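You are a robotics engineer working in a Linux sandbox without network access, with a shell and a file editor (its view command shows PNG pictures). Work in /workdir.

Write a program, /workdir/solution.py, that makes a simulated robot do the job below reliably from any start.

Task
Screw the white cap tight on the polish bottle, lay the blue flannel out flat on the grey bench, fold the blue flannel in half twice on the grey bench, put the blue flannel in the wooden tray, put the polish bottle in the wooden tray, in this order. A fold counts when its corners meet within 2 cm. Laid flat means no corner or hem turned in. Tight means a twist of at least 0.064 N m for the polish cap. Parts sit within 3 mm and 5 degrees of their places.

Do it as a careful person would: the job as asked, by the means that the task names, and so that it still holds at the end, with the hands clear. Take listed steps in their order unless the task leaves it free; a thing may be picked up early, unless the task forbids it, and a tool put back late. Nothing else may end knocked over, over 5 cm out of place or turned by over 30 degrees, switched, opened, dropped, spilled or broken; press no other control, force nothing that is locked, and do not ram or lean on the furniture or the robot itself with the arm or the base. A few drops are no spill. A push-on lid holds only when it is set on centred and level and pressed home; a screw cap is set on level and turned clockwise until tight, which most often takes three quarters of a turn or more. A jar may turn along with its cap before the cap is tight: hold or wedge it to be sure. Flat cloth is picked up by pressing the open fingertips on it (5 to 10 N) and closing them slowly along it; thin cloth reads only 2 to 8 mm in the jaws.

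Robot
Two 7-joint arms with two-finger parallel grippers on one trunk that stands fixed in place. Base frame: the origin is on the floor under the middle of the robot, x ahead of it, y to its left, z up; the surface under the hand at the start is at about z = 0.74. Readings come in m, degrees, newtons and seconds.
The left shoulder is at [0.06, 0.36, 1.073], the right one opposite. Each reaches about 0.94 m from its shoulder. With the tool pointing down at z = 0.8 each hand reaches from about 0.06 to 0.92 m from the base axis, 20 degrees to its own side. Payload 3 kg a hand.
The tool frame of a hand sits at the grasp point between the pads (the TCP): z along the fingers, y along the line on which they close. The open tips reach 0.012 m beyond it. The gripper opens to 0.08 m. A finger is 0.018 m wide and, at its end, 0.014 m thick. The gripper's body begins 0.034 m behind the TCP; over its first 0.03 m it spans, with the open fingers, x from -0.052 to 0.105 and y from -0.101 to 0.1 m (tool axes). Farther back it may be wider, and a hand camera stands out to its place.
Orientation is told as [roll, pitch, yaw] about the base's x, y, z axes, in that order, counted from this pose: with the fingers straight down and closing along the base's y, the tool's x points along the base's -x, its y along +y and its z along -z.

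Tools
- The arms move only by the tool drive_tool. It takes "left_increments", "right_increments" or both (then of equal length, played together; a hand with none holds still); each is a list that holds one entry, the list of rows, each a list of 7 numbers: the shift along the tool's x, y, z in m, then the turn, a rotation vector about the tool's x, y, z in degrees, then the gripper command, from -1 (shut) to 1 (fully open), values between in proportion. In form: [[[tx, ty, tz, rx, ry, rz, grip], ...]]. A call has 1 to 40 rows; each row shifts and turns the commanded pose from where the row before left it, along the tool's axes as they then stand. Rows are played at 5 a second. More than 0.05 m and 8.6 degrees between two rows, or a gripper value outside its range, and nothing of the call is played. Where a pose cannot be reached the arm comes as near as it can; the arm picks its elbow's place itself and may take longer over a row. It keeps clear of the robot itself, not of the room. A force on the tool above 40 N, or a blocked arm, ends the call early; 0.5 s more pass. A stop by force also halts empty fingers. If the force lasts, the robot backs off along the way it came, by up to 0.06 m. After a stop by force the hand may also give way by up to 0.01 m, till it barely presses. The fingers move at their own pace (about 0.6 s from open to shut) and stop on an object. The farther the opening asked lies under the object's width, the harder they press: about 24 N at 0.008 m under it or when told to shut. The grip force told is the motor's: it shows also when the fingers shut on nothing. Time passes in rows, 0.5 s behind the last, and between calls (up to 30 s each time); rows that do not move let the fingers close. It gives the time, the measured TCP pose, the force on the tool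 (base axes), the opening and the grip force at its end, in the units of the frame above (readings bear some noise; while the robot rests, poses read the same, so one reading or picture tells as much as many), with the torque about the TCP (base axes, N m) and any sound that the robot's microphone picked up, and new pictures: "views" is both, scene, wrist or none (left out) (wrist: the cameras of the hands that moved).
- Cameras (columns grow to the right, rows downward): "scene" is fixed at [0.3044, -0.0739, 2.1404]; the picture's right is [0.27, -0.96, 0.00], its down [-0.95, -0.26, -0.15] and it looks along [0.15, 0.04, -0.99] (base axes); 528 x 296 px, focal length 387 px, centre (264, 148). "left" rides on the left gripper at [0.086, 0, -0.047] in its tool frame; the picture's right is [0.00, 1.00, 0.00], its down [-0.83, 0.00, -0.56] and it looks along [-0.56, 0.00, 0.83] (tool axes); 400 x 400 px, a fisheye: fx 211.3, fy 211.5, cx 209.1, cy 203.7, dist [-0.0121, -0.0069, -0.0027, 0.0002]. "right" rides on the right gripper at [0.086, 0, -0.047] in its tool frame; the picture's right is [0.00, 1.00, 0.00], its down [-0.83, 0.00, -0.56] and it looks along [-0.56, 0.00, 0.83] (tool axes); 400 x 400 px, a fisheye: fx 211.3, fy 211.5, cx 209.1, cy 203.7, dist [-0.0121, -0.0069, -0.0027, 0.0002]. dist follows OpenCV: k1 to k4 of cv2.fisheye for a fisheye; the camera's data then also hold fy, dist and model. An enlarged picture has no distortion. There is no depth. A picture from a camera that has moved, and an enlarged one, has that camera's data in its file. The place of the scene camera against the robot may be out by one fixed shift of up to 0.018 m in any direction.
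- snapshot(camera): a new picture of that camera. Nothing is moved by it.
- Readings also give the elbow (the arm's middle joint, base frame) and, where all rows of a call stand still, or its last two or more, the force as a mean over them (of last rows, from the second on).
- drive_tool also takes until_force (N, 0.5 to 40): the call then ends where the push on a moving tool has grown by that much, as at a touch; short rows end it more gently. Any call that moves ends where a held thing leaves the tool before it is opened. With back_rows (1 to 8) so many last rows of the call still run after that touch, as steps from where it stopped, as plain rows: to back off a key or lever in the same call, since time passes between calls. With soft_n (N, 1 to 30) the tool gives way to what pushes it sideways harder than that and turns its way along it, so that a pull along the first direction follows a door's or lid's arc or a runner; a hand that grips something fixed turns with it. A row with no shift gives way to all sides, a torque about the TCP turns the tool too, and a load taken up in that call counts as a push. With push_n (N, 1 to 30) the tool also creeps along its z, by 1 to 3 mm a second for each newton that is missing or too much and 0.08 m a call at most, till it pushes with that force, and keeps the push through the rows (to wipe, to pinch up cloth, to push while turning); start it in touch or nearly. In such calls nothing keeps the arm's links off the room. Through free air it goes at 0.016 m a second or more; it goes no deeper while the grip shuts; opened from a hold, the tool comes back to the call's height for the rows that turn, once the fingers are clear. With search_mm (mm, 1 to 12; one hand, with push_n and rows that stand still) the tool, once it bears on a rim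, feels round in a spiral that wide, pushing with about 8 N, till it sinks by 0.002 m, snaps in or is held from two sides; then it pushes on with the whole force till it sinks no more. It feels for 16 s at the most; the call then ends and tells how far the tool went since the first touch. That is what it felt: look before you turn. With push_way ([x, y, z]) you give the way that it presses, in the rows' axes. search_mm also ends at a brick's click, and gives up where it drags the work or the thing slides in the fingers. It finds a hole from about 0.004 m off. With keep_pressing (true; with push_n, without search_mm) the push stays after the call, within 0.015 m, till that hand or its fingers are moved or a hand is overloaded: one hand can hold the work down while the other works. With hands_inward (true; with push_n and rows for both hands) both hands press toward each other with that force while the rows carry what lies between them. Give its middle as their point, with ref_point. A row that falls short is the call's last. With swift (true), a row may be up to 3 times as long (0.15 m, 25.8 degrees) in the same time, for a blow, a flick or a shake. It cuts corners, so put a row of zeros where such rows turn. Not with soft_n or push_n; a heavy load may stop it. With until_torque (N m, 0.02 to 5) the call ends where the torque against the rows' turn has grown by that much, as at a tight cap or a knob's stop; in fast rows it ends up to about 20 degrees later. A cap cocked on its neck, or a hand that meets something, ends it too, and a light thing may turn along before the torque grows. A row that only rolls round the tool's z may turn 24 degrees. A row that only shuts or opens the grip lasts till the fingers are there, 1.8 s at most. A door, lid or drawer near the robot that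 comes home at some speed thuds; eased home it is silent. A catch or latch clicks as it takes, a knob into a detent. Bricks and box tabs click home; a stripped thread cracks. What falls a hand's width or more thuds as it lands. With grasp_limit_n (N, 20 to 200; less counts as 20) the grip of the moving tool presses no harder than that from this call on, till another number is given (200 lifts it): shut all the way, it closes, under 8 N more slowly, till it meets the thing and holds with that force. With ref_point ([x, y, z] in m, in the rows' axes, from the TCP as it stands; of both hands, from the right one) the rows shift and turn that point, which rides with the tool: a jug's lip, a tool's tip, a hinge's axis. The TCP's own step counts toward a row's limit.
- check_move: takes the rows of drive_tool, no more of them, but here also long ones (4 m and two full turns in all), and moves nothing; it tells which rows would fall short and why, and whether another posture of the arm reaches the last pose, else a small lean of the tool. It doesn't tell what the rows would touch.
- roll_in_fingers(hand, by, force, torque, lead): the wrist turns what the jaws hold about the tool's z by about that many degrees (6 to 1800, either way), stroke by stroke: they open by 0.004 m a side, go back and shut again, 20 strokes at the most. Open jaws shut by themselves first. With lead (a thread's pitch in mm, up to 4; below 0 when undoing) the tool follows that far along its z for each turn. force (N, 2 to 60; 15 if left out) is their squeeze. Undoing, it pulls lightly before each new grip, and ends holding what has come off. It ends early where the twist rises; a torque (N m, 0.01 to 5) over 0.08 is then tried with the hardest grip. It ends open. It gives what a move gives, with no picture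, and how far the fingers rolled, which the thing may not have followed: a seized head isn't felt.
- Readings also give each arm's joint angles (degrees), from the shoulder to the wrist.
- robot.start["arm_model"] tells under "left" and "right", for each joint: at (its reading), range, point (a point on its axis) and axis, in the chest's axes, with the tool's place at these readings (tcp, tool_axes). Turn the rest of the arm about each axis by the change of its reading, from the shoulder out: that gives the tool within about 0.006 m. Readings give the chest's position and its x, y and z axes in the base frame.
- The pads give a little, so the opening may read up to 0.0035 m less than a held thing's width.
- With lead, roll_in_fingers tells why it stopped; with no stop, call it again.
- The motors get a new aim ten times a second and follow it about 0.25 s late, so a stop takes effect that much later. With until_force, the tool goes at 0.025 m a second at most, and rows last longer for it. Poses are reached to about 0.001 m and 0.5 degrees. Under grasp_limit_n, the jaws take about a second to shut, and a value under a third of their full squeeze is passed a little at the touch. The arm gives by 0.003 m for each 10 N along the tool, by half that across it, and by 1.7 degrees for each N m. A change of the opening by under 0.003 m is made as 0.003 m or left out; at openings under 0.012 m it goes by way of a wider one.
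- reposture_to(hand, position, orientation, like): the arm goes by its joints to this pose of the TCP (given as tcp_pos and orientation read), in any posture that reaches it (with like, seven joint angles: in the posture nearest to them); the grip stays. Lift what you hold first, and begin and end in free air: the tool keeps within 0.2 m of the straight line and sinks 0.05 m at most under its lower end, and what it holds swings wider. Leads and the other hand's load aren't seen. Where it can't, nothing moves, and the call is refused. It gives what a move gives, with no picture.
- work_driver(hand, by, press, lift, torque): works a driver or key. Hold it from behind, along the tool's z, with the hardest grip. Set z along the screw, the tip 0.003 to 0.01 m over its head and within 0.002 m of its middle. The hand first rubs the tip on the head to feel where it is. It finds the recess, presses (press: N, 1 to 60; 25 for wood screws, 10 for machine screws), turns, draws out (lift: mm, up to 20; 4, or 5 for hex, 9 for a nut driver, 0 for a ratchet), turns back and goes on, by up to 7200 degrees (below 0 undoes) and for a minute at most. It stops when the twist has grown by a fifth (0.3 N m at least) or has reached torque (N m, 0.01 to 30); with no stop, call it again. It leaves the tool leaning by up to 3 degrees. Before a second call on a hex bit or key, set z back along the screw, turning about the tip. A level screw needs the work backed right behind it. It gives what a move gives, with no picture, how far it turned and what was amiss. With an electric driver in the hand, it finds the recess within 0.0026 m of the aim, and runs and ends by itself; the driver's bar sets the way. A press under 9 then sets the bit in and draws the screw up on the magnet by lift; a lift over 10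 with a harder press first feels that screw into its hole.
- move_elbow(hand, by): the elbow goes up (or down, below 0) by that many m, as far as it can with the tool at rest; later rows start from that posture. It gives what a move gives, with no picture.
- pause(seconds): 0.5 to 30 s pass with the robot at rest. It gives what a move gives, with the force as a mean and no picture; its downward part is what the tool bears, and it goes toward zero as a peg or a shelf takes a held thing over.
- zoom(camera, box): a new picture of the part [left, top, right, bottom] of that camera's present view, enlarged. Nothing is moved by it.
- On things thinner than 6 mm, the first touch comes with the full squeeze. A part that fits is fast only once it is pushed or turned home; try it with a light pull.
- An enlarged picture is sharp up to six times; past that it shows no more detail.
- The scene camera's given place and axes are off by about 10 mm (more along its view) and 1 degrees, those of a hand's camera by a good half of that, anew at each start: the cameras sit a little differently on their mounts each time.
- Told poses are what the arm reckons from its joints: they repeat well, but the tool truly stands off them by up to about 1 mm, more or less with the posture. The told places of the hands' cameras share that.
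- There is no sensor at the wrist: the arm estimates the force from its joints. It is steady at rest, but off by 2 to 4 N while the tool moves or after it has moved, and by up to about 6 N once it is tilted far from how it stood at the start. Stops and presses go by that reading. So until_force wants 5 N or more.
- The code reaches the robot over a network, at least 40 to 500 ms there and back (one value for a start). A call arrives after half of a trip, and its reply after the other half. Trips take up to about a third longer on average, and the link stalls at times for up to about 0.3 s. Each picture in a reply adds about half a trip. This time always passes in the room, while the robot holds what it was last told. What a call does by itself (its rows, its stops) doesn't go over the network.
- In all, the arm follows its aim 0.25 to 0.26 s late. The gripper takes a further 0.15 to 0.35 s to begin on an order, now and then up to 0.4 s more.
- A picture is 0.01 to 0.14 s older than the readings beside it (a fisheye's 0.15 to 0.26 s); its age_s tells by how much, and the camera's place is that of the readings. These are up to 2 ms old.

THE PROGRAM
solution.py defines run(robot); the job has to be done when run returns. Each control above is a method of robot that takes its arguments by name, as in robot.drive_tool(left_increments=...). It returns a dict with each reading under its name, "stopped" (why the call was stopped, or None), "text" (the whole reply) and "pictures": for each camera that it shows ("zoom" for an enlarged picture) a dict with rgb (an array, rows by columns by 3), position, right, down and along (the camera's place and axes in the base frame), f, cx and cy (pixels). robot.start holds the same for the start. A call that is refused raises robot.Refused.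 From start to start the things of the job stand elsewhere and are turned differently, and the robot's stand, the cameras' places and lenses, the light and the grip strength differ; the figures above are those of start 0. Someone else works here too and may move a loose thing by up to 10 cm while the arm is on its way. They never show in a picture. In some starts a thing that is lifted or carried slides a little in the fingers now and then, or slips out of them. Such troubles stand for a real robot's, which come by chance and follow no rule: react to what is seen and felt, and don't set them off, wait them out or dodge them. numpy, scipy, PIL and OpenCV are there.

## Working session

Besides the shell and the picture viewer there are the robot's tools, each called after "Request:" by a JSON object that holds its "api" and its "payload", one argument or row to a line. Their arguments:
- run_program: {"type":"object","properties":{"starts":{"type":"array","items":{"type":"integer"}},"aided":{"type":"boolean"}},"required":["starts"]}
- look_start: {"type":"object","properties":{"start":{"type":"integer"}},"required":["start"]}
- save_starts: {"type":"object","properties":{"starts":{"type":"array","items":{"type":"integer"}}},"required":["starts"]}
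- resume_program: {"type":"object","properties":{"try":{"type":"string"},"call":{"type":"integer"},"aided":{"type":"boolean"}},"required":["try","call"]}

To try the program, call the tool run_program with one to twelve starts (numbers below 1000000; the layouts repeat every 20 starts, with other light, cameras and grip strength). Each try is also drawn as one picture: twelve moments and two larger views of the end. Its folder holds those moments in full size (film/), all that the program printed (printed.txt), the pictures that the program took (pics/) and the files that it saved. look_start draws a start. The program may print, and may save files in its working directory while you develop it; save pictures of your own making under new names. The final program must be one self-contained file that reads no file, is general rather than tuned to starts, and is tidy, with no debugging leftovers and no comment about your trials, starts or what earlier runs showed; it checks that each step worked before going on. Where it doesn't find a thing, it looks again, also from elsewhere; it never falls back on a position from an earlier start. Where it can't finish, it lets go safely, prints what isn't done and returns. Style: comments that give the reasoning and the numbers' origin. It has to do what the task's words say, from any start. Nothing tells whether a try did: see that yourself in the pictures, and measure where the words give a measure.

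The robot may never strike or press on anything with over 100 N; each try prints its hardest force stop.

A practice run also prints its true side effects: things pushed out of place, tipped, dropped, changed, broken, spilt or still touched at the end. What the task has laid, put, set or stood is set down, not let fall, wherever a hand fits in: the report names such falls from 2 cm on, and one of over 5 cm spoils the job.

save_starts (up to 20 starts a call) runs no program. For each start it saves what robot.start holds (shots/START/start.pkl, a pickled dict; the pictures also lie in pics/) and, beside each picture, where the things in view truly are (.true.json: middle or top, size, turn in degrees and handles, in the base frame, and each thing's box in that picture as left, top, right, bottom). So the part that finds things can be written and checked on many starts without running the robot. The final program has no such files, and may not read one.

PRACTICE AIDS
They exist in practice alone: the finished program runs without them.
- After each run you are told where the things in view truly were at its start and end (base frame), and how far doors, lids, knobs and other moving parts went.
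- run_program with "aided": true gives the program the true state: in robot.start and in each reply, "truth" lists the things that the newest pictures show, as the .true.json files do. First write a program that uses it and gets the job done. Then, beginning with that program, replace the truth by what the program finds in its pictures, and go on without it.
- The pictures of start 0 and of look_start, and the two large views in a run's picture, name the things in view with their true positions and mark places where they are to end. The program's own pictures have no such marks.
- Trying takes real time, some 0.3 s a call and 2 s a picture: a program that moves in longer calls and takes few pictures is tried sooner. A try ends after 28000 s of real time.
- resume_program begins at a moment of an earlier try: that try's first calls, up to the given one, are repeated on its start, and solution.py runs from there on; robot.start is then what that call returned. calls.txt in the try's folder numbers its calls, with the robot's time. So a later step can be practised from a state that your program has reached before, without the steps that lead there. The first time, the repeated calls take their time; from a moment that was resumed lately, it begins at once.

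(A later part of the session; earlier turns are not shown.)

```bash
cd /workdir; d=$(ls -d runs/026_* | head -1); sed -n '/^def scoop(/,$p' $d/solution.py | cut -c1-300; python3 dev/st.py '026*' 'fold|scoop' 'variant' | head -90; python3 dev/keeps.py 6 250 look '026*@3:4'
```

```text
def scoop(F,h,edge,inw,yaw,o,lean,by,push=7):
    arms=F.arms; sn=np.sin(np.radians(lean)); z=BENCH+TIPS+(o/2+0.014)*sn
    q=pose(edge+inw*(o/2-0.005-0.012*sn),z+0.012,yaw,inw*lean)
    arms.must({h:[(moved(arms.pose[h],z=max(arms.pose[h][2],0.84)),o),moved(q,z=0.84),moved(q,z=z+0.03),q]},look=True)
    arms.go({h:[moved(q,z=z-0.008)]},step=0.002,until_force=5); n=int(o/0.004); p=arms.pose[h]
    arms.go({h:[None]*2+[(moved(p,inw*by*k/n,up=-o/2*sn*k/n),o*(1-k/n)) for k in range(n+1)]},push_n=push,look=True)
    arms.must({h:[moved(arms.pose[h],up=0.012)]},look=True); cloth('scoop')
def rect(out):
    box=cv2.minAreaRect(out.astype('f4')); print('# box',_r(box[1])); c=np.array(box[0]); B=cv2.boxPoints(box); e=[B[1]-B[0],B[2]-B[1]]; e.sort(key=lambda v:abs(unit(v)[0])); w=unit(e[0]); w=w*np.sign(w[1]); return c,w,np.array([w[1],-w[0]])
def hit(out,c,d):
    r=out-c; k=np.abs(r@[d[1],-d[0]])<0.02; k&=r@d>0; return c+d*np.median(r[k]@d)
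def run(robot):
    arms,eyes,site,F=begin(robot); v=(START//20)%12
    try:
        F.spread(2)
        C=T()[:,:2]; o=np.argsort([(bearing(p-C.mean(0))-90)%360 for p in C]); C=C[o]
        w=unit(C[0]+C[3]-C[1]-C[2]); u=np.array([w[1],-w[0]])
        pinch2(F,{LEFT:(C[0]+C[3])/2-0.016*w,RIGHT:(C[1]+C[2])/2+0.016*w},w,0.046,False)
        end=np.array([max(site.front+0.175,0.56),site.left-0.03])
        carry_lay(F,end,172,LONG/2,45,15)
        F.middle=end-0.09*heading(82); F.radius=0.21; out=F.look(); C=cloth('fold1')[:,:2]
        c,w,u=rect(out); c=c+u*((C.mean(0)-c)@u); R=hit(out,c,-w); L=hit(out,c,w)
        if v<7:
            a=[(.06,10,.012),(.08,10,.012),(.08,20,.012),(.06,20,.025),(.08,5,.025),(.06,10,.004),(.08,10,.012,True)][v]
            along(F,RIGHT,R,w,*a); along(F,LEFT,L,-w,*a)
        elif v<11:
            scoop(F,RIGHT,R,w,bearing(u),*[(.05,5,0),(.05,10,0),(.04,10,.01),(.05,18,0)][v-7])
            arms.must({RIGHT:[moved(arms.pose[RIGHT],lean=w*18)]}); along(F,LEFT,L,-w,.046,10,.008)
        else:
            q=pose(R+w*0.016,0.767,bearing(w)); arms.must({RIGHT:[(moved(q,z=0.86),0.046),moved(q,z=0.785),q]}); arms.go({RIGHT:[moved(q,z=0.748)]},step=0.002,until_force=5)
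            arms.go({RIGHT:[moved(arms.pose[RIGHT],w*0.012)]},step=0.003,push_n=4,look=True); cloth('pushed')
            along(F,RIGHT,R,w,.046,10,.008,False,8); along(F,LEFT,L,-w,.046,10,.008)
        end=np.array([c[0]+0.04,c[1]])
        carry_lay(F,end,90,SHORT/2,12,15)
        F.middle=end-[0.08,0]; F.radius=0.16; out=F.look(); C=cloth('fold2')
        if np.linalg.norm(C[:,None]-C[None],axis=-1).max()>0.06: return
        c,w,u=rect(out); o,lean,by=[(.06,5,0),(.06,10,0),(.05,8,.01)][v%3]
        for h in (RIGHT,LEFT):
            scoop(F,h,hit(out,c+SIDE[h]*w*0.07,u),-u,bearing(w)-180*(h==LEFT),o,lean,by)
        carry_lay(F,end,90,SHORT/2,12,12); out=F.look(); C=cloth('fold3')
    except Failed as e: print('FAILED',e)
== 026_start14
 fold1   0.51 top18 z1,1,1,1 0-3 (-11,-10) 1-2 (-10,-8) w29.5
  55 along:696 t144+3.6(19) l[0.556, -0.132, 0.841][0, 0, -97] w59.6 F[0 (row 13: the arm would meet the other arm; short by 0.004 m and 1.0 degrees)
  FAILED a pose was out of reach
== 026_start34
  FAILED the flannel is not laid flat
== 026_start54
 fold1   0.51 top18 z3,2,1,1 0-3 (-10,-8) 1-2 (-8,-7) w29.8
 fold2   0.26 top30 z2,1,3,4 (-1,-24) (25,-19) (-9,-10) at (465,-299) MAX 35 w29.8
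 scoop   0.25 top36 z1,1,2,4 (2,-24) (17,-15) (-15,-5) at (467,-304) MAX 33 w4.6
 scoop   0.23 top40 z1,1,3,4 (2,-22) (17,-14) (-15,-5) at (467,-306) MAX 33 w4.2
 fold3   0.27 top26 z1,1,4,3 (-1,-18) (2,0) (-17,6) at (465,-312) MAX 29 w29.6
== 026_start74
 fold1   0.51 top18 z1,4,2,1 0-3 (-8,-9) 1-2 (-8,-6) w29.8
 fold2   0.27 top34 z1,1,14,9 (12,-88) (45,-103) (-2,-16) at (431,-209) MAX 112 w30.4
== 026_start94
 fold1   0.51 top19 z2,2,1,1 0-3 (-14,-7) 1-2 (-10,-10) w29.7
  55 along:696 t143+3.8(21) l[0.549, -0.125, 0.848][0, 0, -92] w79.9 F[- (row 13: the arm would meet the other arm; short by 0.029 m and 5.0 degrees)
  FAILED a pose was out of reach
== 026_start114
 fold1   0.52 top17 z2,4,3,1 0-3 (-8,-5) 1-2 (-10,-7) w30.4
 fold2   0.27 top29 z5,1,3,3 (-2,-7) (42,-22) (7,-6) at (447,-295) MAX 47 w29.4
 scoop   0.26 top30 z6,1,3,3 (0,-8) (41,-24) (8,-6) at (439,-291) MAX 47 w10.9
 scoop   0.24 top36 z10,1,3,4 (3,-6) (42,-23) (8,-6) at (437,-296) MAX 47 w4.5
 fold3   0.28 top30 z1,1,1,5 (-48,-68) (-10,-89) (-52,37) at (489,-224) MAX 132 w29.8
== 026_start134
 fold1   0.51 top18 z2,2,1,1 0-3 (-10,-9) 1-2 (-11,-6) w29.7
 fold2   0.26 top29 z4,1,5,6 (-3,-19) (18,-14) (-8,-5) at (465,-303) MAX 27 w29.7
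 scoop   0.24 top48 z1,1,5,4 (16,-23) (4,-3) (-22,4) at (492,-321) MAX 46 w4.2
 scoop   0.22 top49 z3,1,6,4 (11,-16) (4,-5) (-22,4) at (492,-316) MAX 38 w6.4
 fold3   0.25 top30 z1,1,4,3 (10,-23) (-2,-2) (-21,12) at (483,-313) MAX 46 w30.2
== 026_start154
  FAILED the flannel is not laid flat
== 026_start174
 fold1   0.51 top18 z2,2,1,1 0-3 (-10,-8) 1-2 (-9,-8) w29.7
 scoop   0.5 top17 z2,4,1,1 0-3 (-8,-8) 1-2 (-9,-8) w1.9
 fold2   0.27 top43 z1,1,1,12 (18,-118) (67,-119) (54,-69) at (413,-183) MAX 137 w30.0
== 026_start194
 fold1   0.51 top17 z2,2,1,1 0-3 (-9,-5) 1-2 (-10,-7) w29.6
 scoop   0.5 top17 z3,2,1,1 0-3 (-8,-5) 1-2 (-10,-7) w1.6
 fold2   0.28 top35 z1,1,1,1 (22,-105) (67,-116) (77,-41) at (407,-196) MAX 133 w29.6
== 026_start214
 fold1   0.51 top17 z2,3,2,1 0-3 (-7,-5) 1-2 (-10,-7) w29.7
 scoop   0.51 top17 z2,3,1,1 0-3 (-6,-6) 1-2 (-10,-7) w0.0
 fold2   0.17 top52 z3,2,1,1 (-5,3) (65,-63) (71,-54) at (434,-159) MAX 96 w30.0
== 026_start234
  FAILED the flannel is not laid flat
```

View /workdir/dev/m.png

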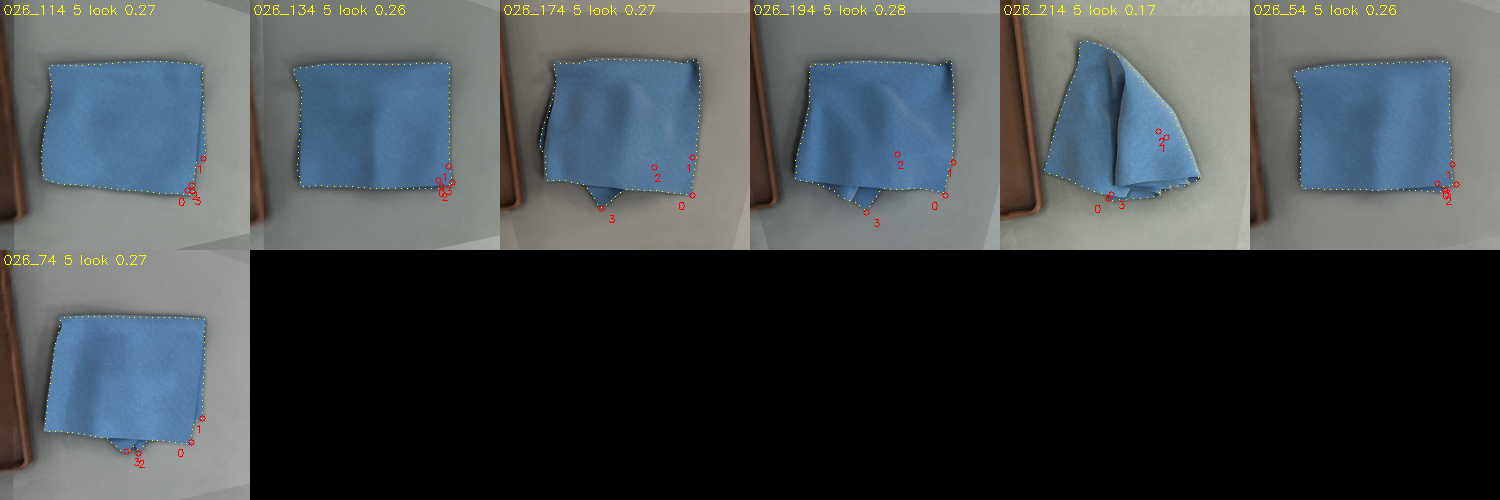

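```bash
cd /workdir; d=$(ls -d runs/028_* | head -1); sed -n '/^def run(/,$p' $d/solution.py | sed -n '16,40p' | cut -c1-280; grep -h "^# \(try\|trial\|e\|res\)" runs/028*/log.txt | head -5; for d in runs/028_start14 runs/028_start34; do grep "^#" $d/log.txt | cut -c1-170| head -14; done; python3 dev/st.py '027*' 'fold|scoop' 'variant' | grep -v "^==" | cut -c1-110 | head -70
```

```text
        F.middle=end-0.09*heading(82); F.radius=0.21; out=F.look(); C=cloth('fold1')[:,:2]
        c,w,u=rect(out)
        V=[(.045,.004,1.5),(.045,.004,2.3),(.045,.004,3.2),(.06,.004,2),(.036,.004,2.6),(.045,.004,2.3,14),(.045,.004,2.3,7,1,7),('x',.022),('x',.015),(.036,-.006,2.3),(.045,.004,2.3,7,1,None,2),(.045,.004,2.3,4)]
        for k in range(6):
            e=1 if k<3 else -1; C=T(); pair=np.argsort(-e*C[:,0])[:2]; P=C[pair]; d=np.linalg.norm(P[0]-P[1])
            if d>0.028 or P[:,2].max()>0.749: print('# skip',e,_r(P)); continue
            i=(v+4*k+k//3)%12; a=V[i]; tip=e*u*(e*P[:,:2]@u).max()+w*(P[:,:2]@w).max()
            if a[0]=='x':
                way=unit(w-e*u); inw=heading(bearing(way)+90); yaw=bearing(way)+(0 if e>0 else 0); o=2*(a[1]+0.009)+0.012; tip=P[:,:2].mean(0)
                sscoop(F,RIGHT,tip+way*a[1]-inw*o/2,inw,yaw,o,0,0,7,0)
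                pin=inw*0
            else:
                sscoop(F,RIGHT,tip+w*0.013,-e*u,bearing(w),*a); pin=-e*u
            Q=T()[pair]; print('# trial',i,a,'end',e,'before',_r((P[0]-P[1])@np.c_[[*u,0],[*w,0]]),'w %.1f'%(1000*arms.width[RIGHT]),'z',_r(1000*(Q[:,2]-.74),0),'moved',_r(1000*np.linalg.norm(Q-P,axis=1),0),'call',arms.robot.n)
            letgo(F,RIGHT,pin); print('#   after',_r(1000*(T()[pair]-P),0))
    except Failed as e: print('FAILED',e)
# edge right (0.04, 0.003, 1.2) 0.0026
# edge left (0.04, 0.003, 1.2) 0.0026
# trial 5 (0.045, 0.004, 2.3, 14) end 1 before [0.012, 0.011] w 3.2 z [30.0, 44.0] moved [48.0, 51.0] call 48
# trial 9 (0.036, -0.006, 2.3) end 1 before [0.006, 0.008] w 2.6 z [2.0, 28.0] moved [7.0, 45.0] call 53
# trial 1 (0.045, 0.004, 2.3) end 1 before [0.015, 0.002] w 3.5 z [29.0, 45.0] moved [47.0, 49.0] call 58
# edge right (0.038, -0.004, 0) 0.0027
# edge left (0.038, -0.004, 0) 0.0022
# box [0.202, 0.324]
# trial 0 (0.045, 0.004, 1.5) end 1 before [0.01, 0.007] w 3.2 z [43.0, 46.0] moved [54.0, 52.0] call 48
#   after [[-7.0, 4.0, 5.0], [-2.0, -3.0, 3.0]]
# skip 1 [[0.686, -0.323, 0.751], [0.68, -0.335, 0.746]]
# skip 1 [[0.686, -0.323, 0.751], [0.68, -0.335, 0.746]]
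# trial 1 (0.045, 0.004, 2.3) end -1 before [-0.014, -0.003] w 2.8 z [30.0, 1.0] moved [49.0, 6.0] call 53
#   after [[21.0, -7.0, 10.0], [-4.0, -5.0, 0.0]]
# skip -1 [[0.382, -0.295, 0.741], [0.393, -0.298, 0.751]]
# skip -1 [[0.382, -0.295, 0.741], [0.393, -0.298, 0.751]]
# edge right (0.04, 0.003, 1.2) 0.0024
# edge left (0.04, 0.003, 1.2) 0.0024
# box [0.201, 0.326]
# trial 1 (0.045, 0.004, 2.3) end 1 before [0.013, 0.007] w 2.9 z [40.0, 46.0] moved [56.0, 53.0] call 48
#   after [[-6.0, 5.0, 12.0], [3.0, 1.0, 9.0]]
# skip 1 [[0.69, -0.326, 0.753], [0.685, -0.335, 0.751]]
# skip 1 [[0.69, -0.326, 0.753], [0.685, -0.335, 0.751]]
# trial 2 (0.045, 0.004, 3.2) end -1 before [-0.008, -0.002] w 2.6 z [30.0, 9.0] moved [48.0, 12.0] call 53
#   after [[18.0, -7.0, 1.0], [6.0, -7.0, 1.0]]
# trial 6 (0.045, 0.004, 2.3, 7, 1, 7) end -1 before [-0.004, 0.0] w 4.1 z [30.0, 41.0] moved [48.0, 52.0] call 58
#   after [[8.0, -3.0, 0.0], [2.0, 4.0, -2.0]]
# trial 10 (0.045, 0.004, 2.3, 7, 1, None, 2) end -1 before [-0.003, 0.006] w 6.2 z [42.0, 36.0] moved [53.0, 46.0] call 63
#   after [[-7.0, 1.0, 1.0], [-2.0, 0.0, 0.0]]
 fold1   0.51 top19 z1,1,1,1 0-3 (-11,-13) 1-2 (-10,-11) w29.5
  # variant 1 0.045 0.004 2 7 1
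 scoop   0.48 top39 z1,36,13,1 0-3 (-11,-13) 1-2 (-7,-4) w2.8
  57 sscoop:705 t147+7.9(22) l[0.686, -0.144, 0.846][-2, -10, -97] w44.7 (row 27: the arm would meet the other
  FAILED a pose was out of reach
 fold1   0.51 top16 z2,2,1,1 0-3 (-7,-2) 1-2 (-10,-9) w29.8
  # variant 1 0.045 0.004 0 7 1
 scoop   0.51 top34 z2,19,1,1 0-3 (-7,-2) 1-2 (-43,-2) w2.4
  57 sscoop:705 t160+8.5(22) l[0.691, -0.15, 0.842][0, -10, -99] w45.6 F (row 28: the arm would meet the other
  FAILED a pose was out of reach
 fold1   0.51 top18 z1,2,1,1 0-3 (-8,-10) 1-2 (-9,-6) w29.8
  # variant 1 0.036 -0.005 2 7 1
 scoop   0.5 top30 z1,5,1,1 0-3 (-2,-18) 1-2 (-25,12) w2.3
  58 sscoop:706 t154+0.8(3) l[0.685, -0.158, 0.767][-2, -10, -98] w35.9  (row 1: the arm is stretched; short b
  59 sscoop:707 t155+1.2(4) l[0.684, -0.158, 0.762][-2, -10, -98] w35.9  (row 2: the arm is stretched; short b
 scoop   0.5 top30 z1,5,1,1 0-3 (-2,-18) 1-2 (-26,12) w0.0
 fold2   0.41 top34 z1,15,1,1 0-3 (-3,-18) 1-2 (-262,49) w49.8
 fold1   0.51 top18 z2,1,1,1 0-3 (-9,-10) 1-2 (-7,-10) w29.8
  # variant 1 0.055 0.004 2 7 1
 scoop   0.48 top36 z3,36,13,1 0-3 (-9,-11) 1-2 (-6,-13) w12.4
  57 sscoop:705 t175+8.7(20) l[0.687, -0.151, 0.844][-2, -10, -96] w54.8 (row 27: the arm would meet the other
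  FAILED a pose was out of reach
 fold1   0.51 top17 z3,2,1,1 0-3 (-6,-6) 1-2 (-10,-9) w30.5
  # variant 1 0.045 0.004 4 10 1
 scoop   0.49 top32 z2,18,1,1 0-3 (-6,-6) 1-2 (-33,0) w2.7
  57 sscoop:705 t141+8.2(24) l[0.682, -0.144, 0.846][-4, -10, -97] w44.8 (row 27: the arm would meet the other
  FAILED a pose was out of reach
 fold1   0.51 top18 z2,3,1,1 0-3 (-10,-2) 1-2 (-12,-6) w30.4
  # variant 1 0.036 -0.005 0 10 1
 scoop   0.51 top33 z2,18,1,1 0-3 (-9,-2) 1-2 (-43,1) w2.6
  57 sscoop:705 t146+8.1(21) l[0.686, -0.154, 0.843][0, -10, -98] w36.5  (row 27: the arm would meet the other
  FAILED a pose was out of reach
 fold1   0.52 top18 z5,2,3,18 0-3 (-39,14) 1-2 (-26,-6) w30.5
  # variant 1 0.045 -0.012 0 15 1
 scoop   0.48 top32 z4,21,1,18 0-3 (-37,13) 1-2 (-2,-1) w6.2
  57 sscoop:705 t146+7.9(23) l[0.666, -0.147, 0.842][0, -10, -96] w44.5  (row 27: the arm would meet the other
  FAILED a pose was out of reach
 fold1   0.51 top17 z2,2,1,1 0-3 (-6,-8) 1-2 (-10,-7) w29.8
  # variant 1 0.045 0.004 2 7 0.5
 scoop   0.49 top44 z2,44,15,1 0-3 (-6,-8) 1-2 (-4,-4) w8.2
  57 sscoop:705 t154+8.3(24) l[0.685, -0.147, 0.846][-2, -10, -97] w45.0 (row 27: the arm would meet the other
  FAILED a pose was out of reach
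 fold1   0.51 top18 z2,1,1,1 0-3 (-9,-3) 1-2 (-12,-8) w29.7
  # variant -1 0.045 0.004 2 7 1
 scoop   0.5 top39 z20,1,1,4 0-3 (26,-8) 1-2 (-11,-7) w2.9
 scoop   0.48 top39 z20,1,1,6 0-3 (30,-17) 1-2 (-11,-7) w2.4
  62 run:733 t154+1.0(5) l[0.687, -0.162, 0.765][0, -10, -98] w24.4 F[-1 (row 2: the arm is stretched; short b
  FAILED a pose was out of reach
 fold1   0.52 top16 z2,4,3,14 0-3 (-30,14) 1-2 (-23,-4) w30.4
  # variant -1 0.045 0.004 0 10 1
 scoop   0.52 top17 z2,3,3,16 0-3 (-29,8) 1-2 (-24,-5) w0.0
  57 sscoop:705 t143+5.9(8) l[0.404, -0.126, 0.841][0, -10, -96] w44.4 F (row 24: the arm would meet the other
  FAILED a pose was out of reach
 fold1   0.51 top18 z1,2,1,1 0-3 (-12,-4) 1-2 (-11,-7) w30.4
  # variant -1 0.055 0.004 4 7 1
 scoop   0.49 top38 z22,2,1,4 0-3 (20,-6) 1-2 (-10,-8) w2.6
 scoop   0.47 top53 z22,2,1,5 0-3 (28,-16) 1-2 (-10,-8) w2.0
  63 run:734 t155+0.8(2) l[0.691, -0.161, 0.785][0, -10, -98] w49.8 F[-1 (row 1: the arm would meet the other 
  FAILED a pose was out of reach
 fold1   0.51 top17 z2,2,1,1 0-3 (-9,-9) 1-2 (-8,-6) w29.8
  # variant -1 0.045 -0.012 0 15 1
 scoop   0.49 top40 z20,2,1,5 0-3 (31,-17) 1-2 (-9,-6) w2.9
 scoop   0.48 top46 z20,2,1,1 0-3 (36,-20) 1-2 (-9,-6) w2.9
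 fold2   0.29 top45 z5,2,1,1 (115,-126) (184,-131) (193,-125) at (508,-205) MAX 229 w49.9
```

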